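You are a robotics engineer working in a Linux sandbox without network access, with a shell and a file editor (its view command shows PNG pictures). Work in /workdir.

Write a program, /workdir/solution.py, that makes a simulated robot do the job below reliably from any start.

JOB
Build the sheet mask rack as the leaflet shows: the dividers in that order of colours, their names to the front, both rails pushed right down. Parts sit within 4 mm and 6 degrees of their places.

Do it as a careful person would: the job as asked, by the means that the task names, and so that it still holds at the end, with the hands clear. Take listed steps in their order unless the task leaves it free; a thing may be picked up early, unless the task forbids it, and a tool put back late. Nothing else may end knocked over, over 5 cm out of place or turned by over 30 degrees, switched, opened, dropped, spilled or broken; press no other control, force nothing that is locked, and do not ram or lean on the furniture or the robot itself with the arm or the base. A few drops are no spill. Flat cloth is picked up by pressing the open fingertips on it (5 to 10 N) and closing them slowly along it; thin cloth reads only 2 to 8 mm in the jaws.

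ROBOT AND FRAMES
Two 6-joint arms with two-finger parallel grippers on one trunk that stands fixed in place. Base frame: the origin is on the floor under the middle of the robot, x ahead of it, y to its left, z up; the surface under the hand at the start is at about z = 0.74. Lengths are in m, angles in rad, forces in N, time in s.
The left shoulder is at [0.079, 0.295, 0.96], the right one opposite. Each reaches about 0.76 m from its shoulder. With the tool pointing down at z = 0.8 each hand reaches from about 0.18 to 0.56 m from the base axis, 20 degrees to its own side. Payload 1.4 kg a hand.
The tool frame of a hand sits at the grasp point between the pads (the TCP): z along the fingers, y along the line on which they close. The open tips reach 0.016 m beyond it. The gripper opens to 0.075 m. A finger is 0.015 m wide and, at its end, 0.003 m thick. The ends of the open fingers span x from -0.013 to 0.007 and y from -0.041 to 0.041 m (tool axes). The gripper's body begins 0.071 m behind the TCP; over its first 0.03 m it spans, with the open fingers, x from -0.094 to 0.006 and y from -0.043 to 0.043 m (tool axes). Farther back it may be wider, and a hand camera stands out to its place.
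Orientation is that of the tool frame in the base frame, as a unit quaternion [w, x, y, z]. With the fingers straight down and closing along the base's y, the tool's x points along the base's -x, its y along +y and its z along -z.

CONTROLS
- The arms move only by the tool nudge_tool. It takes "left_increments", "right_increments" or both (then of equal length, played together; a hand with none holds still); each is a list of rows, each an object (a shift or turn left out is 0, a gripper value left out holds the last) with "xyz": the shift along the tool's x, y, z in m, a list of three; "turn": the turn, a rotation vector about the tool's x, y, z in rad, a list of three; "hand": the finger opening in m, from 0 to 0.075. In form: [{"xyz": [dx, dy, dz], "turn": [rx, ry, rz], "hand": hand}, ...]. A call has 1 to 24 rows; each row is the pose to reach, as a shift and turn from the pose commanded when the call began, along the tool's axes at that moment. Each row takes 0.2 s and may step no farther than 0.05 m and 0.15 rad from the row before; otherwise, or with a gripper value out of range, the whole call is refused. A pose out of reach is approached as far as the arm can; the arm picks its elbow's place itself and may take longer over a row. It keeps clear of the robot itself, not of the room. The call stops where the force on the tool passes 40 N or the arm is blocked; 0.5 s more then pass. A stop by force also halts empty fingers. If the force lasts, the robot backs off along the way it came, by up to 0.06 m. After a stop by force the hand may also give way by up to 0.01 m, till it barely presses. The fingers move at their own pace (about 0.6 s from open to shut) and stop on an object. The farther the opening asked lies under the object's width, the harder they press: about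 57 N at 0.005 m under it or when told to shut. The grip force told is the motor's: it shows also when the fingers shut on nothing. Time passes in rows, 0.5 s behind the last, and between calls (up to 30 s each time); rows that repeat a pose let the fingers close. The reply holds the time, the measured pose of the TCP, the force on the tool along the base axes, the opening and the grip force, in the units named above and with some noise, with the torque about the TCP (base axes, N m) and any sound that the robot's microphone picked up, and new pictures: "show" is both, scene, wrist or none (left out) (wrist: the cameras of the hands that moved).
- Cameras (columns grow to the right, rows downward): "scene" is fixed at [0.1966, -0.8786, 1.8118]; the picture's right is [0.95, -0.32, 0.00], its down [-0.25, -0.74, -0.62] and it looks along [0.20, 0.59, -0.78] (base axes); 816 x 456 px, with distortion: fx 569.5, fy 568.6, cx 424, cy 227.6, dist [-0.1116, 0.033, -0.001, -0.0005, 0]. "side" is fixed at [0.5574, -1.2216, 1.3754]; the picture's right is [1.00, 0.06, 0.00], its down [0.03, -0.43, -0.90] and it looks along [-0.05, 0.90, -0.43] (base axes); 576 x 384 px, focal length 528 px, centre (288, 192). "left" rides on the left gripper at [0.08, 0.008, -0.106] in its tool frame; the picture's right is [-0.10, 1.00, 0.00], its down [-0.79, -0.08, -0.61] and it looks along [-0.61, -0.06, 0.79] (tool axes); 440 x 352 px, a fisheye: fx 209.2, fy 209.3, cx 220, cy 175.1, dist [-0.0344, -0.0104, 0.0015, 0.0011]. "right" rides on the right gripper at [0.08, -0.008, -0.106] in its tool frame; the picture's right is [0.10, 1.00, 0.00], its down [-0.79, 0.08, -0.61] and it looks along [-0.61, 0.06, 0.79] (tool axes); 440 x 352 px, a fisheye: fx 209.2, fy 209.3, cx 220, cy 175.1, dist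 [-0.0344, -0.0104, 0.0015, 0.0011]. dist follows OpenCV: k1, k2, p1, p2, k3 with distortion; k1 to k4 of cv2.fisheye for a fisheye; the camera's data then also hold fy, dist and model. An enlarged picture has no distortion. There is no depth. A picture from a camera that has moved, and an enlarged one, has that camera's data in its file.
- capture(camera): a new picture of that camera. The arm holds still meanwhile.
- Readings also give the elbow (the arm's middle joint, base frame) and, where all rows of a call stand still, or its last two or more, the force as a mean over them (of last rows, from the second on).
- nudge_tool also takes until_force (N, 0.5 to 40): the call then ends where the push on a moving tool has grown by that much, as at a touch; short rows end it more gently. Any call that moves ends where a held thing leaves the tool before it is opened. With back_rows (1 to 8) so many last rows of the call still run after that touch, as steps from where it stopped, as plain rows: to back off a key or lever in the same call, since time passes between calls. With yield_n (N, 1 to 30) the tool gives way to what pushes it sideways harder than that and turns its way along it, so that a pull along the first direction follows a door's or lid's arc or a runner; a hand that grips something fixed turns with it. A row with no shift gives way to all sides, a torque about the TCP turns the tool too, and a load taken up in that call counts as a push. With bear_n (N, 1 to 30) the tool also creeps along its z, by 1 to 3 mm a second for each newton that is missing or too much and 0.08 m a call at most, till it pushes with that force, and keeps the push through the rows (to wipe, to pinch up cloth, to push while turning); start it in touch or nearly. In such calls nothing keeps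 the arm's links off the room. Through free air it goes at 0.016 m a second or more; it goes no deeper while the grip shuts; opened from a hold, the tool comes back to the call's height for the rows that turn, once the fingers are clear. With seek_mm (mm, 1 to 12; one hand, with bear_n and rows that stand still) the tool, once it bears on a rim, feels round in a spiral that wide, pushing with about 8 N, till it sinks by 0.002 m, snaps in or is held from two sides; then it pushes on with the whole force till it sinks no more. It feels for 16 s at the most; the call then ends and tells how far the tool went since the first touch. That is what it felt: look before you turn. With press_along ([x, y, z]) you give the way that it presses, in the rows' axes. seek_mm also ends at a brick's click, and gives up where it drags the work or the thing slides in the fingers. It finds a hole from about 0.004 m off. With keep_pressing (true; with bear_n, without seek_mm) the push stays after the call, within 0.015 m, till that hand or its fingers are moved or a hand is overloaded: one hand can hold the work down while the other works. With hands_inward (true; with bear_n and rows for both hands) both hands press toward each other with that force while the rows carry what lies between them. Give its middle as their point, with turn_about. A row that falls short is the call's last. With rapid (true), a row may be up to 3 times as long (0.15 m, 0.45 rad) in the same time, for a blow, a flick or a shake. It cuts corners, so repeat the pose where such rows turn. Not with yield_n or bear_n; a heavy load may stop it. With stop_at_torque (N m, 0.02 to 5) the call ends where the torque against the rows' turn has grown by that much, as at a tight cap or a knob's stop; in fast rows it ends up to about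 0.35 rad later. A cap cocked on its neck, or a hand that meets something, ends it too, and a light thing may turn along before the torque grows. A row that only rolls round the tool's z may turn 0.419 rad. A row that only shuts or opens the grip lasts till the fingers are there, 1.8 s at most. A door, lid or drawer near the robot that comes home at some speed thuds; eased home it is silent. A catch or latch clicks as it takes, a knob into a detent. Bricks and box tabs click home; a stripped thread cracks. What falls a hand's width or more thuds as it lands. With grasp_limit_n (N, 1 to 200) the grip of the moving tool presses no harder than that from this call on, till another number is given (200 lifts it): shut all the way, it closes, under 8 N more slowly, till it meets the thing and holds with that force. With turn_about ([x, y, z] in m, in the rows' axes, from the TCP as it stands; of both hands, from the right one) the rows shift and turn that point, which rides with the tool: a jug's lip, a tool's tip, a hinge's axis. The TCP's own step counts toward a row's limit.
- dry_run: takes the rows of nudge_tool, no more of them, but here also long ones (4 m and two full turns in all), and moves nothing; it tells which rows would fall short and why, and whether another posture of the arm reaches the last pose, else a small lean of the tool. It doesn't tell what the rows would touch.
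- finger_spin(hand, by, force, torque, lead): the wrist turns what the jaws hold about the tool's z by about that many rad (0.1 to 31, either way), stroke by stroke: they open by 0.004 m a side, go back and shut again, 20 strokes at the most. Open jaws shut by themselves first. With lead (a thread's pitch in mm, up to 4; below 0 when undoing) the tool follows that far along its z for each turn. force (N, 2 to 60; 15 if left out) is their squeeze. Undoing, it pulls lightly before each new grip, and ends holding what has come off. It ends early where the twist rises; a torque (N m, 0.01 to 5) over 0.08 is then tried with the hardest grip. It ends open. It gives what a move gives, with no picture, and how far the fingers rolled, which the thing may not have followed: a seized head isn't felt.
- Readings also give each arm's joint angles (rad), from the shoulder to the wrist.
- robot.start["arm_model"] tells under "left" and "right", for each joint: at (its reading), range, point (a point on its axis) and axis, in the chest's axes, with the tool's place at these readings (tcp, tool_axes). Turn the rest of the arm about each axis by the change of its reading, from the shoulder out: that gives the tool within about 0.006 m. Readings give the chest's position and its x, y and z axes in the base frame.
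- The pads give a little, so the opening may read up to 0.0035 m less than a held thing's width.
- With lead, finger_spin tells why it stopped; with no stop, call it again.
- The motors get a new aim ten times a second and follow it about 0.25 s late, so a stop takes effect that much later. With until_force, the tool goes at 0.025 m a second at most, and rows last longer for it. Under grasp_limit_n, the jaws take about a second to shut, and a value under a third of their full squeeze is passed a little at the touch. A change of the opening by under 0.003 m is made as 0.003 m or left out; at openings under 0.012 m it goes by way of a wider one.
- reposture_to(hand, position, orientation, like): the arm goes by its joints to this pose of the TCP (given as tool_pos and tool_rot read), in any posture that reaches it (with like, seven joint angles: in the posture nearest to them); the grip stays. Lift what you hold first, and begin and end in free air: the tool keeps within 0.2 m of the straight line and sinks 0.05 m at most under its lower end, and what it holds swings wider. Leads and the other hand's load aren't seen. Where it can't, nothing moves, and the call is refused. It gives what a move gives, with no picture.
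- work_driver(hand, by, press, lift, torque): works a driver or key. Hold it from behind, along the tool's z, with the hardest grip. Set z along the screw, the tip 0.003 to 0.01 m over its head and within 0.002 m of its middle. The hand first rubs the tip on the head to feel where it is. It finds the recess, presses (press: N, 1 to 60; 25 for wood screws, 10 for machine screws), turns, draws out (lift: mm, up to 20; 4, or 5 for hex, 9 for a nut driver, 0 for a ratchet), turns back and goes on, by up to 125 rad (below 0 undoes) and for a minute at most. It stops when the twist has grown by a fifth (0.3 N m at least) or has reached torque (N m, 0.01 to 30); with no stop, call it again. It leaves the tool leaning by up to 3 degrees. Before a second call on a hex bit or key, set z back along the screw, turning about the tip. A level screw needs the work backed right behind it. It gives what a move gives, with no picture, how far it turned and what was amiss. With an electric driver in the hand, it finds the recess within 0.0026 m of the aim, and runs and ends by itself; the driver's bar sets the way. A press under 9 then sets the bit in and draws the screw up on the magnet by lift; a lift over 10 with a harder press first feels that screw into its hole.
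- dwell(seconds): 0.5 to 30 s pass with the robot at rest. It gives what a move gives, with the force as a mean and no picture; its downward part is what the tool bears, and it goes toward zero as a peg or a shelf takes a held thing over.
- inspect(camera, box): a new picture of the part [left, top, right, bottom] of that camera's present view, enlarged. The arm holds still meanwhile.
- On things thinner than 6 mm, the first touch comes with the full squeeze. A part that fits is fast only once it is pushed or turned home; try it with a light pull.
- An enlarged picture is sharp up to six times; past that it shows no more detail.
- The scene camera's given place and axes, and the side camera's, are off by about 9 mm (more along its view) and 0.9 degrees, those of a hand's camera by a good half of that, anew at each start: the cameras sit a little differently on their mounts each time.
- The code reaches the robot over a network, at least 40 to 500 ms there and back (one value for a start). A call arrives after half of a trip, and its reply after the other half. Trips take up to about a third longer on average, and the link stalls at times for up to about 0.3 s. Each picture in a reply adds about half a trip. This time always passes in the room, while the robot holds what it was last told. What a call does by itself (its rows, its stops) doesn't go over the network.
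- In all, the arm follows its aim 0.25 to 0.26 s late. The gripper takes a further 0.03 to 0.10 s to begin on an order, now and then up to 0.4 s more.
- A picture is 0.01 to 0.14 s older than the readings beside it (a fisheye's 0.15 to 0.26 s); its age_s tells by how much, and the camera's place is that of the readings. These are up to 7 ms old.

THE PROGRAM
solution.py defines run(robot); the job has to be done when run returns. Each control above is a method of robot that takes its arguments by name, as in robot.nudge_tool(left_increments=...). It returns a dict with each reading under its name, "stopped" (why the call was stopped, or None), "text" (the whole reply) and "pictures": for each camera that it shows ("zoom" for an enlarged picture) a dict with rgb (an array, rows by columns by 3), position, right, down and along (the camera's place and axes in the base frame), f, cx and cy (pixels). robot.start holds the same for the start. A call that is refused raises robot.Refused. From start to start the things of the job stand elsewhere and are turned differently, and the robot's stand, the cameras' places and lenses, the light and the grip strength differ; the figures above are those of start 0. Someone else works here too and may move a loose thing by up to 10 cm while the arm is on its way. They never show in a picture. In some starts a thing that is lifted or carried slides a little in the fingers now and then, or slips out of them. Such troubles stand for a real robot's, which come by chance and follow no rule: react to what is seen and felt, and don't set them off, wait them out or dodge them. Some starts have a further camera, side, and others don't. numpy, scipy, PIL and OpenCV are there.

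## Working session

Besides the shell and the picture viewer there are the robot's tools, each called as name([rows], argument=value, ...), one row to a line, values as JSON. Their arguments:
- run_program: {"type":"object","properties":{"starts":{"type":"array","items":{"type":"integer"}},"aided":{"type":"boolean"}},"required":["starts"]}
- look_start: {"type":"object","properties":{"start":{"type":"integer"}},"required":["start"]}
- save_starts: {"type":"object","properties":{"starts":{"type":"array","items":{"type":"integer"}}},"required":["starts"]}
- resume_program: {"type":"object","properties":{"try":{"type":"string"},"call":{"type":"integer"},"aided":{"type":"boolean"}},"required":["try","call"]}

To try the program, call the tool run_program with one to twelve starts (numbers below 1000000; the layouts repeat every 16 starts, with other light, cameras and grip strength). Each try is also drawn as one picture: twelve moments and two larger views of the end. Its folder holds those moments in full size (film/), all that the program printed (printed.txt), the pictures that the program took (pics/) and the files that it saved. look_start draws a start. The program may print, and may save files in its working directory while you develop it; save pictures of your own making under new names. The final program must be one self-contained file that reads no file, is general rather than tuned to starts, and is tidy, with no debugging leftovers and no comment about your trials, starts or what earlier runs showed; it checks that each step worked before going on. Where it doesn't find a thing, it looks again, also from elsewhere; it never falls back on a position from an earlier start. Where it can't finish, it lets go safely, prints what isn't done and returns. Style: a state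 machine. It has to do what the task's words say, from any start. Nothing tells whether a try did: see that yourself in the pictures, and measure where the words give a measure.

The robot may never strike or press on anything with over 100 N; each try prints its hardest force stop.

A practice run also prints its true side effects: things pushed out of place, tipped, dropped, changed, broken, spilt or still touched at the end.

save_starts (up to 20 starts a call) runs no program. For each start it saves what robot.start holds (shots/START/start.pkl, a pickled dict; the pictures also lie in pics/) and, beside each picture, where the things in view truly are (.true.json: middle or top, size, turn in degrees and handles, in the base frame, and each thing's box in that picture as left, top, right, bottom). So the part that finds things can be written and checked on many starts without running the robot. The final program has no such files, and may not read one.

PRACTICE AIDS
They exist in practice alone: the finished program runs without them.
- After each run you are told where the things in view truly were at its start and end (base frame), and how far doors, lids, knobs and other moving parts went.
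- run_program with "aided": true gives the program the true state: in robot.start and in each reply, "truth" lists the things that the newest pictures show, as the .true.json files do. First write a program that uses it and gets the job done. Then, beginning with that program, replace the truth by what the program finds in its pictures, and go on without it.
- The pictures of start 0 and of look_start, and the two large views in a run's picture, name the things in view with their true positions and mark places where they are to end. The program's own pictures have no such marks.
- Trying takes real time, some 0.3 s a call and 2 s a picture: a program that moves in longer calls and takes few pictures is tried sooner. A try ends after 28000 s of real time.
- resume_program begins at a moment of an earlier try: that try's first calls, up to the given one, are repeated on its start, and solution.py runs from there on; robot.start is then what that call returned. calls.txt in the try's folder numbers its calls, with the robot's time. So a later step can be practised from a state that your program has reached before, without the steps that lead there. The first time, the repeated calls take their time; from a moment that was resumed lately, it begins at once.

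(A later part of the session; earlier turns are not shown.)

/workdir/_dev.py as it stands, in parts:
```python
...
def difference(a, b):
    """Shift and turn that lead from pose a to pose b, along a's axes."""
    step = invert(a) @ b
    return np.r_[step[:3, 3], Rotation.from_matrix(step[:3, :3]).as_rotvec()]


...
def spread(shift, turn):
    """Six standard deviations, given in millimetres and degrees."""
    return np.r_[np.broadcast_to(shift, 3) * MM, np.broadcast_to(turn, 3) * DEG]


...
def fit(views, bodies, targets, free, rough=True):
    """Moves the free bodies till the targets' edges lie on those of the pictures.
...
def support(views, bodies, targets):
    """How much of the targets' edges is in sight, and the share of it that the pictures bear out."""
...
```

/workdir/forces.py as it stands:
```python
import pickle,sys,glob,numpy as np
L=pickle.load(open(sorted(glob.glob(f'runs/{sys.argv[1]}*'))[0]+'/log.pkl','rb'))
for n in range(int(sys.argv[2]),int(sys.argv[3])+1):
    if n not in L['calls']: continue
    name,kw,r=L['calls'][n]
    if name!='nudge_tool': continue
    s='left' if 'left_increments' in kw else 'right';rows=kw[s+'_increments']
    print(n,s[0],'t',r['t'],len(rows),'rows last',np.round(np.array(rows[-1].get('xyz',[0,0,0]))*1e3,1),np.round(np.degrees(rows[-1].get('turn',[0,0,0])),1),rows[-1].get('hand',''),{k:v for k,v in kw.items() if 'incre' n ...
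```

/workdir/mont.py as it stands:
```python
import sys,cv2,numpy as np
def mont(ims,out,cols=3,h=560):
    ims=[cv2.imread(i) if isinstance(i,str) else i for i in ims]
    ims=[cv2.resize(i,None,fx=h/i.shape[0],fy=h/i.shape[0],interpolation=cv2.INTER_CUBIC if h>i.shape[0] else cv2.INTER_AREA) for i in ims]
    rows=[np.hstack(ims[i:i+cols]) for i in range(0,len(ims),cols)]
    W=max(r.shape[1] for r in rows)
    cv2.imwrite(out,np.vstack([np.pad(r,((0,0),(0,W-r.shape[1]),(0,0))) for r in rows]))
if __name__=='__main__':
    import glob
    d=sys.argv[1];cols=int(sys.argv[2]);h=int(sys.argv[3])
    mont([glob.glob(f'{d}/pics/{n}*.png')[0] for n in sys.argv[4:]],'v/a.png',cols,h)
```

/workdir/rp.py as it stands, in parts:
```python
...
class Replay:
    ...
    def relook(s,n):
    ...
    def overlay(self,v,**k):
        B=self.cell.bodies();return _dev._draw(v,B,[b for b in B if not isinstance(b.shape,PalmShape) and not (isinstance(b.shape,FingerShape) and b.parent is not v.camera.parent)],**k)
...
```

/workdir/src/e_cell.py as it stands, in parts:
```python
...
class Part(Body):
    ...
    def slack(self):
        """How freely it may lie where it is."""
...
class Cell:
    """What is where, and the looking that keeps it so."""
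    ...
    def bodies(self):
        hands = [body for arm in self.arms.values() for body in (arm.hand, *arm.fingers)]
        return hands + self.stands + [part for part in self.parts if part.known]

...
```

run_program(starts=[1,6], aided=true)

```text
start 1: the program ran to its end; ended at 2190 s after 1178 calls; force stops 0; side effects: none; picture: runs/017_start1/film.png
truly, at the start (base frame, m): grooved base middle [0.42, -0.173, 0.751], turned -102.0 degrees; back plate middle [0.532, -0.45, 0.811], turned -84.0 degrees; olive divider middle [0.488, 0.136, 0.801], turned -69.0 degrees; cucumber divider middle [0.481, -0.456, 0.801], turned -84.0 degrees; blueberry divider middle [0.446, 0.12, 0.801], turned -69.0 degrees; pomegranate divider middle [0.394, -0.466, 0.795], turned -84.0 degrees; honey divider middle [0.532, 0.153, 0.795], turned -69.0 degrees; aloe divider middle [0.439, -0.461, 0.795], turned -84.0 degrees; notched rail middle [0.348, 0.082, 0.755], turned 21.0 degrees; notched rail middle [0.333, -0.472, 0.755], turned 6.0 degrees; right file tray middle [0.424, -0.462, 0.75], turned -84.0 degrees
truly, at the end (base frame, m): grooved base middle [0.448, -0.177, 0.751], turned -99.0 degrees; back plate middle [0.535, -0.19, 0.814], turned -99.0 degrees; olive divider middle [0.507, -0.185, 0.804], turned -99.0 degrees; cucumber divider middle [0.479, -0.181, 0.804], turned -99.0 degrees; blueberry divider middle [0.451, -0.178, 0.804], turned -99.0 degrees; pomegranate divider middle [0.423, -0.173, 0.798], turned -99.0 degrees; honey divider middle [0.396, -0.169, 0.798], turned -99.0 degrees; aloe divider middle [0.282, -0.179, 0.742], turned -100.0 degrees; notched rail middle [0.282, -0.308, 0.746], turned 67.0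 degrees; notched rail middle [0.442, -0.243, 0.81], turned 82.0 degrees; right file tray middle [0.424, -0.462, 0.75], turned -84.0 degrees; left file tray middle [0.435, 0.118, 0.75], turned -69.0 degrees
      1056 find_rail FAIL at [113.85 -96.91   0.     0.     0.   -89.47] [l 162 0.34]
      1069 find_rail FAIL at [130. 126.  -4.   0.   0. -69.] [r 105 0.11]
      1077 find_rail FAIL at [90.  0.  0.  0.  0.  0.] [l 72 0.09]
search: the left rail is not to be seen
      1097 find_rail FAIL at [ 49.55 -96.82   0.    -0.    -0.   -90.19] [l 134 0.34]
      1104 find_rail FAIL at [ 34. 118.  -4.   0.   0.  69.] [r 81 0.20]
      1114 find_rail FAIL at [-104.75    1.95   -4.      0.      0.    -21.64] [l 49 0.29]
      1126 find_rail FAIL at [-34.16 128.79  -4.     0.     0.    67.77] [r 66 0.47]
      1135 find_rail FAIL at [-53.41 127.63  -4.     0.     0.   -20.75] [l 47 0.28]
      1148 find_rail FAIL at [116.96  98.28  -0.    -0.    -0.   -90.02] [r 152 0.34]
      1157 find_rail FAIL at [ -34. -130.   -4.    0.    0.   42.] [l 52 0.33]
search: the left rail is not to be seen
      1177 find_rail FAIL at [ -54. -130.   -4.    0.    0.   -6.] [l 98 0.14]
Not in place: left rail

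start 6: the program ran to its end; ended at 1284 s after 669 calls; force stops 0; side effects: none; picture: runs/017_start6/film.png
truly, at the start (base frame, m): grooved base middle [0.499, -0.116, 0.751], turned -89.0 degrees; back plate middle [0.582, -0.396, 0.811], turned -100.0 degrees; olive divider middle [0.534, 0.156, 0.801], turned -101.0 degrees; cucumber divider middle [0.532, -0.387, 0.801], turned -100.0 degrees; blueberry divider middle [0.49, 0.165, 0.801], turned -101.0 degrees; pomegranate divider middle [0.446, -0.372, 0.795], turned -100.0 degrees; honey divider middle [0.58, 0.147, 0.795], turned -101.0 degrees; aloe divider middle [0.49, -0.38, 0.795], turned -100.0 degrees; notched rail middle [0.387, 0.185, 0.755], turned -11.0 degrees; notched rail middle [0.384, -0.362, 0.755], turned -10.0 degrees; right file tray middle [0.475, -0.377, 0.75], turned -100.0 degrees; left file tray middle [0.477, 0.167, 0.75], turned -101.0 degrees
truly, at the end (base frame, m): grooved base middle [0.483, -0.116, 0.751], turned -89.0 degrees; back plate middle [0.567, -0.114, 0.814], turned -89.0 degrees; olive divider middle [0.539, -0.115, 0.804], turned -89.0 degrees; cucumber divider middle [0.511, -0.116, 0.804], turned -89.0 degrees; blueberry divider middle [0.483, -0.116, 0.804], turned -89.0 degrees; pomegranate divider middle [0.455, -0.117, 0.798], turned -89.0 degrees; honey divider middle [0.427, -0.118, 0.798], turned -89.0 degrees; aloe divider middle [0.398, -0.118, 0.798], turned -89.0 degrees; notched rail middle [0.481, -0.049, 0.809], turned 91.0 degrees; notched rail middle [0.484, -0.183, 0.809], turned -89.0 degrees; right file tray middle [0.42, -0.367, 0.75], turned -99.0 degrees; left file tray middle [0.438, 0.175, 0.75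], turned -101.0 degrees
   call 534 STOP stopped in row 8 (right hand): the force on the tool changed by as much as was a  
      544 look FAIL [r 37 0.95]
      545 look FAIL [r 37 0.95]
tidy_up: the right tray is not where it was
      568 look FAIL [r 37 0.95]
      569 look FAIL [r 37 0.95]
tidy_up: the right tray is not where it was
      591 look FAIL [r 37 0.95]
      592 look FAIL [r 37 0.95]
tidy_up: the right tray is not where it was
      614 look FAIL [r 37 0.95]
      615 look FAIL [r 37 0.95]
tidy_up: the right tray is not where it was
The rack is built.
```

```bash
cd /workdir; grep -vE "^\s+[0-9]+ (look|locate|calibrate|take_stock|look_at_load) (ok|-)" runs/017_start1/trace.txt | cut -c1-130 | head -150 | grep -vE "NEXT_PART|CARRY|PLAN|APPROACH"
```

```text
  0 t0 cpu1 SURVEY   
      10 find_rail ok at [-0.29  0.26  0.    0.    0.    0.05] [r 112 0.94]
      22 find_rail ok at [-2.29  0.64  0.    0.    0.   -0.03] [l 113 0.97]
 23 t43 cpu17 PICK back plate right y+0 z96 h-1 l-15
 40 t84 cpu21 ALIGN back plate right y-0 z97 h-1 l-15
 46 t89 cpu22 INSERT back plate right y-1 z95 h-1 l-15
   call 47 STOP stopped in row 17 (right hand): the force on the tool changed by as much as was   
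   call 50 STOP stopped in row 8 (right hand): the force on the tool changed by as much as was a  
 52 t97 cpu23 RELEASE back plate right y-1 z93 h-1 l-15
 54 t102 cpu23 VERIFY back plate right 
verify: the back plate has not gone home
 57 t104 cpu23 RECOVER back plate right 
   call 58   (['right hand out of reach, approached as far as the arm can'], 'row 5 (row 5: joint 4 at its end (1 is at the should
 62 t119 cpu24 SURVEY back plate right 
 75 t144 cpu27 PICK back plate right y-15 z96 h+1 l-30
 90 t182 cpu30 ALIGN back plate right y-16 z96 h+1 l-30
104 t197 cpu32 INSERT back plate right y-16 z98 h+1 l-30
107 t202 cpu33 RELEASE back plate right y-16 z98 h+1 l-30
109 t207 cpu33 VERIFY back plate right 
112 t209 cpu35 PICK olive divider left y+45 z56 h+1 l+15
125 t238 cpu39 HAND_OVER olive divider left y+44 z58 h+1 l+15
139 t273 cpu43 ALIGN olive divider right y-45 z76 h+1 l-45
145 t278 cpu45 INSERT olive divider right y-44 z74 h+1 l-45
148 t284 cpu46 RELEASE olive divider right y-44 z74 h+1 l-44
150 t288 cpu46 VERIFY olive divider right 
153 t290 cpu47 PICK cucumber divider right y+0 z76 h-1 l-0
172 t352 cpu55 ALIGN cucumber divider right y-0 z78 h-1 l+0
178 t357 cpu57 INSERT cucumber divider right y+1 z79 h-1 l-0
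181 t362 cpu58 RELEASE cucumber divider right y+1 z78 h-1 l-0
183 t367 cpu58 VERIFY cucumber divider right 
186 t369 cpu60 PICK blueberry divider right y-30 z56 h+1 l-45
204 t424 cpu67 ALIGN blueberry divider right y-31 z57 h+1 l-45
221 t442 cpu71 INSERT blueberry divider right y-31 z59 h+1 l-44
224 t448 cpu73 RELEASE blueberry divider right y-31 z59 h+1 l-44
226 t453 cpu73 VERIFY blueberry divider right 
229 t455 cpu75 PICK pomegranate divider right y-30 z66 h+1 l-15
247 t504 cpu80 ALIGN pomegranate divider right y-30 z68 h+1 l-15
253 t510 cpu83 INSERT pomegranate divider right y-31 z70 h+1 l-15
   call 254 STOP stopped in row 15 (right hand): the force on the tool changed by as much as was   
256 t516 cpu84 RELEASE pomegranate divider right y-31 z70 h+1 l-15
258 t522 cpu84 VERIFY pomegranate divider right 
261 t523 cpu86 PICK honey divider left y+0 z66 h+1 l+30
279 t569 cpu90 ALIGN honey divider left y+1 z69 h+1 l+30
289 t580 cpu94 INSERT honey divider left y+2 z70 h+1 l+30
292 t585 cpu95 RELEASE honey divider left y+2 z70 h+1 l+30
294 t590 cpu95 VERIFY honey divider left 
297 t592 cpu97 PICK aloe divider right y+30 z66 h-1 l-15
315 t643 cpu100 ALIGN aloe divider right y+30 z69 h-1 l-15
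321 t649 cpu103 INSERT aloe divider right y+30 z72 h-1 l-15
324 t654 cpu104 RELEASE aloe divider right y+30 z71 h-1 l-15
326 t660 cpu104 VERIFY aloe divider right 
329 t661 cpu105 PICK left rail right y-19 z30 h-1 l+20
348 t708 cpu109 ALIGN left rail right y-20 z30 h-1 l+20
354 t714 cpu112 INSERT left rail right y-18 z28 h-1 l+21
   call 355 STOP stopped in row 15 (right hand): the force on the tool changed by as much as was   
358 t724 cpu114 ALIGN left rail right y-18 z28 h-1 l+21
364 t730 cpu117 INSERT left rail right y-18 z28 h-1 l+21
367 t736 cpu119 RELEASE left rail right y-18 z28 h-1 l+21
369 t741 cpu119 PRESS left rail right 
   call 380 STOP stopped in row 8 (right hand): the force on the tool changed by as much as was a  
381 t761 cpu121 VERIFY left rail right 
384 t763 cpu123 PICK right rail right y+19 z30 h+1 l+20
399 t799 cpu125 ALIGN right rail right y+17 z31 h+1 l+20
409 t810 cpu130 INSERT right rail right y+17 z31 h+1 l+20
413 t824 cpu133 ALIGN right rail right y-25 z34 h+1 l+69
      415 look FAIL load 5.1/1.6 [l 382 0.35] (48 0.53) [r 152 0.10] (36 0.58) off [  0.52  17.08   1.02   8.26 -12.81   2.67] swa
align: the right rail is not seen in the hand
417 t824 cpu137 RECOVER right rail right y-16 z39 h+1 l+72
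422 t847 cpu138 SURVEY right rail right y-16 z39 h+1 l+72
      425 look FAIL load 0.0/0.0 [l 531 0.47] (0 0.00) off [-142.87  144.56  186.81   68.09    3.12    8.01] sway 2.8 0.2 2.1 3.7 
      427 locate FAIL base 2.4/0.5 load 0.0/0.0 [l 537 0.55] (0 0.00)
      429 look FAIL load 0.0/0.0 [l 537 0.47] (0 0.00) off [-142.19  148.71  186.81   68.1     2.83    7.57] sway 2.8 0.2 2.1 3.7 
      431 locate FAIL base 0.8/0.1 load 0.0/0.0 [l 542 0.51] (0 0.00)
      433 look FAIL load 0.0/0.0 [l 549 0.54] (0 0.00) off [-143.3   148.33  186.81   68.1     2.9     7.68] sway 2.8 0.2 2.1 3.7 
      435 locate FAIL base 1.1/0.2 load 0.0/0.0 [l 499 0.48] (0 0.00)
      437 look FAIL load 0.0/0.0 [l 549 0.30] (0 0.00) off [-143.08  148.62  186.81   68.09    2.99    7.82] sway 2.8 0.2 2.1 3.7 
      439 locate FAIL base 2.1/0.0 load 0.0/0.0 [l 539 0.55] (0 0.00)
      441 look FAIL load 0.0/0.0 [l 537 0.44] (0 0.00) off [-142.6   146.68  186.81   68.09    2.97    7.79] sway 2.8 0.2 2.1 3.7 
      443 locate FAIL base 1.3/0.1 load 0.0/0.0 [l 515 0.57] (0 0.00)
      445 look FAIL load 0.0/0.0 [l 476 0.66] (0 0.00) off [-143.28  147.86  186.81   68.09    2.94    7.74] sway 2.8 0.2 2.1 3.7 
      447 locate FAIL base 2.0/0.0 load 0.0/0.0 [l 439 0.44] (0 0.00)
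      449 look FAIL load 0.0/0.0 [l 545 0.26] (0 0.00) off [-142.85  149.69  186.81   68.09    2.95    7.76] sway 2.8 0.2 2.1 3.7 
      451 locate FAIL base 1.9/0.0 load 0.0/0.0 [l 558 0.46] (0 0.00)
survey: the base is not to be seen
451 t910 cpu185 RECOVER right rail right y-16 z39 h+1 l+72
453 t922 cpu185 SURVEY right rail right y-16 z39 h+1 l+72
      455 look FAIL load 0.0/0.0 [l 544 0.38] (0 0.00) off [-138.39  145.09  183.72   71.35    5.22    9.46] sway 2.8 0.2 2.1 3.7 
      457 locate FAIL base 1.2/0.2 load 0.0/0.0 [l 552 0.40] (0 0.00)
      459 look FAIL load 0.0/0.0 [l 535 0.37] (0 0.00) off [-138.6   146.83  183.72   71.36    5.08    9.25] sway 2.8 0.2 2.1 3.7 
      461 locate FAIL base 0.7/0.2 load 0.0/0.0 [l 539 0.44] (0 0.00)
      463 look FAIL load 0.0/0.0 [l 473 0.46] (0 0.00) off [-139.35  145.68  183.72   71.35    5.17    9.39] sway 2.8 0.2 2.1 3.7 
      465 locate FAIL base 1.0/0.1 load 0.0/0.0 [l 484 0.35] (0 0.00)
      467 look FAIL load 0.0/0.0 [l 554 0.30] (0 0.00) off [-139.75  146.25  183.72   71.35    5.25    9.5 ] sway 2.8 0.2 2.1 3.7 
      469 locate FAIL base 2.6/0.0 load 0.0/0.0 [l 545 0.45] (0 0.00)
      471 look FAIL load 0.0/0.0 [l 536 0.43] (0 0.00) off [-138.67  143.86  183.72   71.35    5.27    9.52] sway 2.8 0.2 2.1 3.7 
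      473 locate FAIL base 1.1/0.2 load 0.0/0.0 [l 513 0.53] (0 0.00)
      475 look FAIL load 0.0/0.0 [l 499 0.49] (0 0.00) off [-139.17  145.08  183.72   71.35    5.17    9.39] sway 2.8 0.2 2.1 3.7 
      477 locate FAIL base 1.5/0.2 load 0.0/0.0 [l 464 0.39] (0 0.00)
      479 look FAIL load 0.0/0.0 [l 544 0.28] (0 0.00) off [-139.21  145.84  183.72   71.35    5.3     9.56] sway 2.8 0.2 2.1 3.7 
      481 locate FAIL base 2.2/0.2 load 0.0/0.0 [l 546 0.38] (0 0.00)
survey: the base is not to be seen
481 t975 cpu224 RECOVER right rail right y-16 z39 h+1 l+72
482 t986 cpu224 SURVEY right rail right y-16 z39 h+1 l+72
      484 look FAIL load 0.0/0.0 [l 535 0.45] (0 0.00) off [-138.08  144.43  183.72   71.35    5.17    9.39] sway 2.8 0.2 2.1 3.7 
      486 locate FAIL base 1.9/0.1 load 0.0/0.0 [l 539 0.41] (0 0.00)
      488 look FAIL load 0.0/0.0 [l 544 0.42] (0 0.00) off [-139.13  146.05  183.72   71.35    5.14    9.34] sway 2.8 0.2 2.1 3.7 
      490 locate FAIL base 0.7/0.1 load 0.0/0.0 [l 546 0.46] (0 0.00)
      492 look FAIL load 0.0/0.0 [l 540 0.52] (0 0.00) off [-139.58  146.58  183.72   71.36    5.09    9.27] sway 2.8 0.2 2.1 3.7 
```

View /workdir/runs/017_start1/film.png

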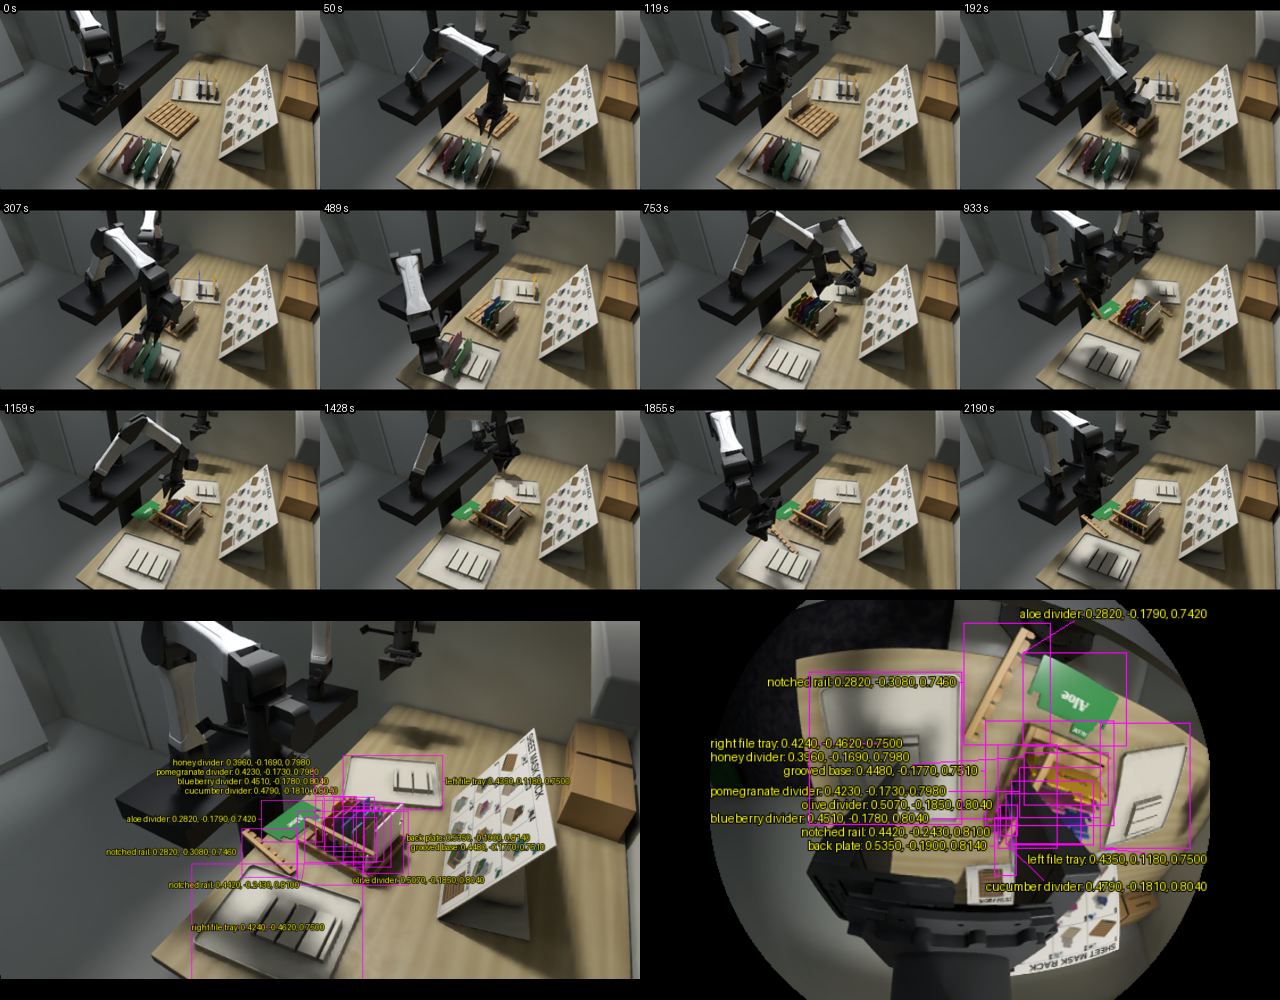

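```bash
cd /workdir && grep -nE "^\s*(39[0-9]|40[0-9]|41[0-9]) " runs/017_start1/trace.txt | cut -c1-230; python3 forces.py 017_start1 408 420; cat tr.py; python3 tr.py 017_start1 notched aloe grooved | awk '$1>340 && $1<430' | head -50
```

```text
197:      391 look ok Rtray 0.4/0.1 Rhand 0.5/0.2 [r 119 0.83]
198:396 t787 cpu124 CARRY right rail right y+17 z31 h+1 l+20
199:396 t787 cpu124 APPROACH right rail right y+17 z31 h+1 l+20
200:399 t799 cpu125 ALIGN right rail right y+17 z31 h+1 l+20
201:      401 look ok base 0.7/0.1 Rhand 2.0/1.1 Lhand 2.6/0.7 load 0.8/1.3 [l 556 0.95] (75 0.92) [r 535 0.93] (74 0.95) off [-22.65  -1.89  52.56  -1.26 -15.12  -0.35] sway 3.5 2.6 3.7 4.3 3.7 3.6 3.7
202:      405 look ok base 0.8/0.0 Rhand 1.8/0.3 Lhand 0.7/0.2 load 0.2/0.5 [l 469 0.90] (58 0.91) [r 512 0.94] (73 0.95) off [ -2.64  -4.46  24.73   0.14 -13.71   0.64] sway 3.9 2.5 3.7 4.5 3.6 3.7 3.8
203:      409 look ok base 0.4/0.1 Rhand 0.4/0.0 Lhand 0.7/0.1 load 0.2/0.2 [l 470 0.93] (53 0.90) [r 521 0.95] (74 0.95) off [ -3.2   -3.83  25.86   0.27 -14.17  -0.2 ] sway 3.9 2.6 3.8 4.6 3.7 3.7 3.8
204:409 t810 cpu130 INSERT right rail right y+17 z31 h+1 l+20
205:      412 look ok base 1.8/0.1 Rhand 2.3/0.4 Lhand 2.2/0.4 load 65.0/48.7 [l 420 0.92] (33 0.35) [r 462 0.90] (77 0.58) off [ -2.25  57.91  29.24  48.44 -13.29   6.1 ] sway 0.8 -1.2 1.0 1.2 0.8 1.0 0.9
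206:413 t824 cpu133 ALIGN right rail right y-25 z34 h+1 l+69
207:      415 look FAIL load 5.1/1.6 [l 382 0.35] (48 0.53) [r 152 0.10] (36 0.58) off [  0.52  17.08   1.02   8.26 -12.81   2.67] sway 0.8 -1.2 1.0 1.2 0.8 1.0 0.9
208:      417 look ok base 22.1/2.4 Rhand 6.2/1.0 Lhand 4.2/0.3 load 4.8/0.9 [l 317 0.93] (33 0.36) [r 82 0.93] (54 0.60) off [  3.48  42.64  -2.37   7.93 -12.81   0.23] sway 2.8 0.2 2.1 3.7 4.4 3.8 4.1
210:417 t824 cpu137 RECOVER right rail right y-16 z39 h+1 l+72
410 r t 816.6 18 rows last [10.7  0.3 23.7] [ 0.1 -0.3 -0.3]  {'until_force': 10} p [0.3915, -0.2395, 0.8249] F [0.3, 0.7, 0.3] T [-0.02, 0.0, 0.02] w 0.0109 
413 r t 823.7 16 rows last [-53.4   1.4  -2.2] [ -0.6 -49.8  -0.7]  {} p [0.4242, -0.2462, 0.8191] F [-4.2, 1.8, 0.6] T [0.09, 0.39, 0.41] w 0.0112 
418 r t 831.4 6 rows last [-29.2   7.6 -18.1] [ 0. -0. -0.]  {} p [0.4285, -0.2486, 0.8639] F [-2.3, 1.0, -1.9] T [0.0, 0.12, 0.35] w 0.0112 
419 l t 833.5 7 rows last [ -1.8   1.9 -44.3] [ 0.1 -0.1  0.1]  {} p [0.2803, -0.1436, 0.9935] F [0.5, -1.0, 0.0] T [-0.03, 0.03, 0.03] w 0.0266 
420 r t 839.0 20 rows last [ -81.4  -98.8 -147.9] [  3.9  67.  -15.6]  {} p [0.3088, -0.3572, 0.9832] F [-1.2, 0.1, -1.1] T [-0.01, -0.01, 0.0] w 0.0109 
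"""python3 tr.py RUN [name...] : prints when things truly moved (aided runs)"""
import pickle,sys,glob,numpy as np
L=pickle.load(open(sorted(glob.glob(f'/workdir/runs/{sys.argv[1]}*'))[0]+'/log.pkl','rb'))
keys=sys.argv[2:] or ['tray','base'];last={}
for n,(name,kw,r) in sorted(L['calls'].items()):
    rails=0
    for x in r.get('truth') or []:
        nm=x['name']
        if not any(k in nm for k in keys): continue
        if 'rail' in nm: nm+=str(rails);rails+=1
        v=np.r_[np.array(x['centre'])*1e3,x['yaw'],x.get('tilt',0)]
        if nm not in last or np.abs(v-last[nm]).max()>2.5:
            print(n,name[:7],'t%.0f'%r['t'] if 't' in r else '',nm,v.round(0).astype(int).tolist());last[nm]=v
344 nudge_t t692 notched rail0 [346, 82, 782, 21, 0]
345 nudge_t t698 notched rail0 [415, -51, 875, -75, 15]
346 nudge_t t700 notched rail0 [437, -82, 862, -102, 14]
351 nudge_t t712 notched rail0 [433, -101, 833, -102, 15]
355 nudge_t t720 notched rail0 [438, -108, 822, -101, 14]
358 nudge_t t724 notched rail0 [437, -105, 834, -102, 15]
365 nudge_t t736 notched rail0 [432, -108, 813, -101, 15]
368 nudge_t t739 notched rail0 [434, -107, 809, -102, 0]
396 nudge_t t787 notched rail1 [332, -473, 785, 7, 1]
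397 nudge_t t792 notched rail1 [403, -264, 862, 78, 14]
402 nudge_t t803 notched rail1 [409, -245, 835, 79, 13]
410 nudge_t t817 notched rail1 [407, -238, 813, 78, 13]
413 nudge_t t824 grooved base [447, -177, 751, -99, 0]
413 nudge_t t824 aloe divider [366, -164, 798, -99, 2]
413 nudge_t t824 notched rail0 [459, -112, 811, -99, 1]
413 nudge_t t824 notched rail1 [438, -245, 821, 80, 14]
418 nudge_t t831 aloe divider [372, -166, 839, -99, 2]
418 nudge_t t831 notched rail0 [465, -113, 830, -99, 14]
418 nudge_t t831 notched rail1 [442, -248, 866, 80, 15]
420 nudge_t t839 aloe divider [282, -179, 742, -100, 90]
420 nudge_t t839 notched rail0 [503, -25, 755, 111, 96]
420 nudge_t t839 notched rail1 [309, -360, 960, 89, 53]
```

```bash
cd /workdir && sed -n 40,60p rp.py; cat > t20.py <<'E'
import rp,sys
from rp import *
R=Replay(sys.argv[1]);n=int(sys.argv[2])
orig=Cell.follow_load
def fl(self,holder,views):
    part=holder.load
    print('before',[support([v],self.bodies(),[part]) for v in views])
    l=part.local
    fit(views, self.bodies(), [part], {part: part.slack() * [1,3,3,2,1,1]})
    print('near',[support([v],self.bodies(),[part]) for v in views],difference(l,part.local)/spread(1,1))
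    return 1
Cell.follow_load=fl
name,res,views=R.relook(n)
print([support([v],R.cell.bodies(),[R.job.part]) for v in views])
mont([R.overlay(v) for v in views],'v/a.png',2,700)
E
python3 t20.py 017_start1 412
```

```text
    def overlay(self,v,**k):
        B=self.cell.bodies();return _dev._draw(v,B,[b for b in B if not isinstance(b.shape,PalmShape) and not (isinstance(b.shape,FingerShape) and b.parent is not v.camera.parent)],**k)
if __name__=='__main__':
    R=Replay(sys.argv[1]);ims=[]
    for n in map(int,sys.argv[2:]):
        name,res,views=R.relook(n);print(n,name,bool(res))
        ims+=[R.overlay(v) for v in views]
    mont(ims,'/workdir/v/a.png',2 if len(ims)<5 else 3,760 if len(ims)<5 else 600)
before [(np.float64(26.656352897161256), np.float64(0.33531290708258055)), (np.float64(65.11509745072361), np.float64(0.9436514382682002))]
near [(np.float64(26.638008888831763), np.float64(0.3433225214639174)), (np.float64(64.23492912346876), np.float64(0.9535761531631961))] [-0.08 -0.06 -0.49  0.03  0.32  0.05]
[(np.float64(27.01259005182547), np.float64(0.8905851312581964)), (np.float64(63.194336575196026), np.float64(0.9320008856678167))]
```

View /workdir/v/a.png

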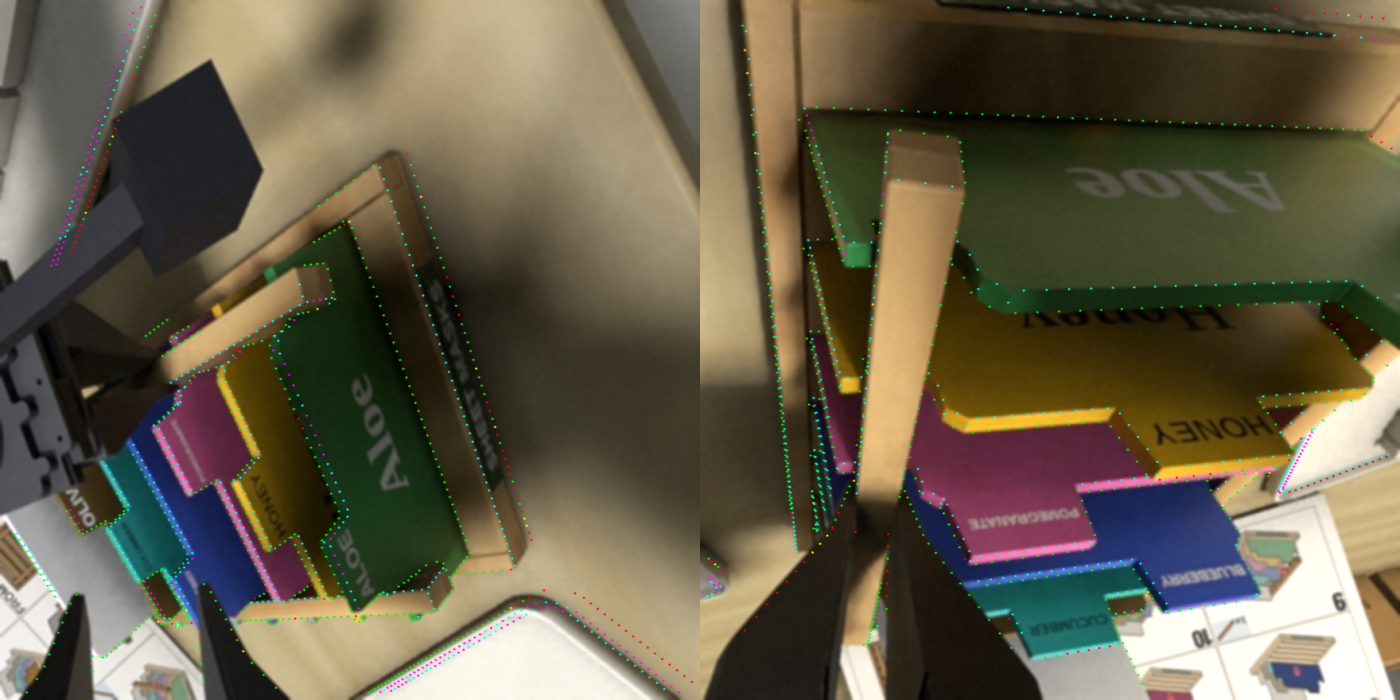

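```bash
cd /workdir && grep -E "^\s*(4[0-9]|5[0-9]) " runs/017_start1/trace.txt | cut -c1-200; python3 forces.py 017_start1 43 54; python3 tr.py 017_start1 "back plate" grooved | awk '$1>30 && $1<80' | head -50; echo; grep -vE "^\s+[0-9]+ (look|locate|calibrate|take_stock|look_at_load|find_rail) (ok|-)" runs/017_start6/trace.txt | cut -c1-110 | grep -vE "NEXT_PART|CARRY|PLAN|APPROACH|RELEASE|VERIFY" | head -70
```

```text
 40 t84 cpu21 ALIGN back plate right y-0 z97 h-1 l-15
      42 look ok base 1.7/0.0 Rhand 1.8/0.9 Lhand 8.8/0.6 load 0.9/0.4 [l 211 0.86] (127 0.92) [r 493 0.98] (58 0.86) off [-191.03    1.49   49.38    0.48   -0.91    0.17]
      46 look ok base 0.8/0.0 Rhand 2.0/0.4 Lhand 1.1/0.2 load 1.0/0.3 [l 191 0.83] (132 0.92) [r 481 0.98] (57 0.92) off [-166.88   -1.39   23.82   -2.91    0.      0.35]
 46 t89 cpu22 INSERT back plate right y-1 z95 h-1 l-15
      49 look ok base 4.1/0.2 Rhand 3.8/0.3 Lhand 5.9/1.3 load 1.9/0.2 [l 147 0.89] (90 0.90) [r 497 0.94] (37 0.85) off [-167.88   -0.08    2.7     0.03    0.04    0.05]
      52 look ok base 2.3/0.0 Rhand 2.3/0.2 Lhand 2.1/0.4 load 0.7/0.2 [l 143 0.92] (90 0.89) [r 499 0.93] (37 0.83) off [-167.84   -0.55    3.41   -0.42    0.1    -0.01]
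 52 t97 cpu23 RELEASE back plate right y-1 z93 h-1 l-15
 54 t102 cpu23 VERIFY back plate right 
      57 look ok base 3.6/0.0 Rhand 3.8/0.4 Lhand 2.1/0.8 [l 354 0.88] [r 671 0.93] off [-168.46   -0.75    3.43   -0.42    2.77    0.21]
 57 t104 cpu23 RECOVER back plate right 
43 r t 87.1 7 rows last [ -9.5 -25.2  23.2] [-0.9  3.4 -0.1]  {} p [0.3344, -0.1635, 0.8682] F [-1.0, -0.6, -0.6] T [0.02, 0.05, -0.02] w 0.0034 
44 r t 88.8 5 rows last [ 0.9 -4.3  0.3] [ 0.3  0.2 -0.4]  {} p [0.3406, -0.1648, 0.8682] F [-0.4, -1.4, -0.3] T [0.01, 0.01, -0.03] w 0.0034 
47 r t 94.0 17 rows last [-6.1  0.  27.8] [-0.1 -3.   0.3]  {'until_force': 10} p [0.3378, -0.1675, 0.8442] F [-1.0, 0.2, -0.5] T [0.0, 0.04, -0.03] w 0.0034 STOP
50 r t 97.2 8 rows last [-2.  -0.2  6.4] [0.  0.  0.1]  {'until_force': 10} p [0.3378, -0.1674, 0.8442] F [-1.6, -0.9, -0.3] T [-0.02, -0.01, 0.01] w 0.0034 STOP
53 r t 99.7 3 rows last [0. 0. 0.] [0. 0. 0.] 0.017 {} p [0.3378, -0.1672, 0.8438] F [-0.7, -0.5, -0.1] T [-0.01, 0.03, -0.02] w 0.0174 
54 r t 102.0 8 rows last [  2.    4.4 -69.7] [ 0.2  0.1 -0. ]  {} p [0.3439, -0.1478, 0.9105] F [0.4, 0.1, -0.9] T [-0.01, -0.02, 0.04] w 0.0174 
35 nudge_t t67 back plate [529, -451, 811, -84, 0]
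36 nudge_t t69 back plate [528, -451, 836, -84, 1]
37 nudge_t t75 back plate [421, -189, 873, -93, 1]
38 nudge_t t77 back plate [316, -151, 864, -102, 1]
43 nudge_t t87 back plate [334, -154, 838, -102, 3]
44 nudge_t t89 back plate [341, -155, 838, -101, 3]
47 nudge_t t94 back plate [339, -157, 815, -102, 1]
53 nudge_t t100 back plate [341, -158, 814, -102, 4]

  0 t0 cpu1 SURVEY   
 22 t36 cpu20 DRAW_NEARER back plate right {'right tray': 60, 'base': 17}
 50 t86 cpu24 PICK back plate right y+0 z96 h-1 l-0
 64 t121 cpu28 ALIGN back plate right y-1 z97 h-1 l-0
 77 t134 cpu32 INSERT back plate right y+0 z97 h-1 l+0
   call 81 STOP stopped in row 8 (right hand): the force on the tool changed by as much as was a  
 88 t148 cpu35 PICK back plate right y-15 z96 h+1 l-45
102 t185 cpu39 ALIGN back plate right y-14 z95 h+1 l-45
112 t194 cpu40 INSERT back plate right y-24 z96 h+1 l-44
120 t204 cpu46 PICK olive divider left y+45 z56 h+1 l+15
133 t237 cpu50 HAND_OVER olive divider left y+45 z59 h+1 l+15
150 t284 cpu55 ALIGN olive divider right y-45 z56 h+1 l-45
173 t310 cpu61 INSERT olive divider right y-56 z54 h+1 l-45
184 t323 cpu64 PICK cucumber divider right y+0 z76 h+1 l-0
202 t370 cpu69 ALIGN cucumber divider right y-1 z78 h+1 l+0
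208 t374 cpu71 INSERT cucumber divider right y+1 z97 h+1 l+0
216 t386 cpu77 PICK blueberry divider left y+30 z46 h-1 l-45
229 t418 cpu81 HAND_OVER blueberry divider left y+30 z46 h-1 l-45
244 t461 cpu86 ALIGN blueberry divider right y-44 z65 h-1 l+30
250 t466 cpu88 INSERT blueberry divider right y-41 z64 h-1 l+29
258 t478 cpu91 PICK pomegranate divider right y-30 z66 h+1 l-15
276 t530 cpu96 ALIGN pomegranate divider right y-30 z66 h+1 l-15
282 t535 cpu98 INSERT pomegranate divider right y-30 z69 h+1 l-15
293 t550 cpu102 DRAW_NEARER honey divider left {'left tray': 40}
308 t576 cpu104 PICK honey divider left y+0 z66 h+1 l+30
325 t622 cpu109 ALIGN honey divider left y+2 z66 h+1 l+30
335 t632 cpu112 INSERT honey divider left y+2 z66 h+1 l+30
343 t644 cpu116 PICK aloe divider right y+30 z66 h-1 l-15
361 t689 cpu119 ALIGN aloe divider right y+30 z66 h-1 l-15
374 t703 cpu125 INSERT aloe divider right y+29 z68 h-1 l-15
382 t715 cpu128 PICK left rail left y+19 z30 h+1 l+20
401 t762 cpu131 ALIGN left rail left y+18 z31 h+1 l+20
414 t779 cpu140 INSERT left rail left y+19 z31 h+1 l+20
   call 415 STOP stopped in row 16 (left hand): the force on the tool changed by as much as was a  
418 t791 cpu143 ALIGN left rail left y+18 z30 h+1 l+21
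424 t798 cpu149 INSERT left rail left y+19 z31 h+1 l+21
   call 428   (['left hand out of reach, approached as far as the arm can'], 'row 6 (row 6: the arm would meet
428 t810 cpu152 ALIGN left rail left y+59 z35 h+1 l+75
align: the left rail is not seen in the hand
430 t810 cpu154 RECOVER left rail left y+75 z38 h+1 l+75
436 t832 cpu156 SURVEY left rail left y+75 z38 h+1 l+75
446 t860 cpu159 ALIGN left rail left y+75 z38 h+1 l+75
   call 449   (['left hand out of reach, approached as far as the arm can'], 'row 4 (row 4: the arm would meet
   call 450   (['left hand out of reach, approached as far as the arm can'], 'row 1 (row 1: the arm would meet
align: the left arm does not reach the left rail's place
450 t865 cpu162 RECOVER left rail left y+21 z30 h+1 l+24
   call 451   (['right hand out of reach, approached as far as the arm can'], 'row 1 (row 1: the arm would mee
   call 452   (['left hand out of reach, approached as far as the arm can'], 'row 1 (row 1: the arm would meet
456 t883 cpu164 SURVEY left rail left y+21 z30 h+1 l+24
465 t906 cpu166 ALIGN left rail left y+21 z30 h+1 l+24
471 t912 cpu171 INSERT left rail left y+19 z30 h+1 l+22
476 t924 cpu173 PRESS left rail left 
   call 488 STOP stopped in row 11 (left hand): the force on the tool changed by as much as was a  
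491 t950 cpu176 PICK right rail right y-19 z30 h-1 l+20
504 t977 cpu178 ALIGN right rail right y-19 z29 h-1 l+20
517 t991 cpu184 INSERT right rail right y-18 z28 h-1 l+20
522 t1002 cpu185 PRESS right rail right 
   call 534 STOP stopped in row 8 (right hand): the force on the tool changed by as much as was a  
537 t1030 cpu189 TIDY_UP  right 
      544 look FAIL [r 37 0.95]
      545 look FAIL [r 37 0.95]
tidy_up: the right tray is not where it was
545 t1042 cpu190 RECOVER  right 
547 t1049 cpu190 SURVEY  right 
561 t1075 cpu193 TIDY_UP  right 
      568 look FAIL [r 37 0.95]
      569 look FAIL [r 37 0.95]
tidy_up: the right tray is not where it was
569 t1086 cpu193 RECOVER  right 
571 t1093 cpu193 SURVEY  right 
```

```bash
cd /workdir && python3 rp.py 017_start1 49 57
```

```text
49 cell.look True
57 cell.look True
```

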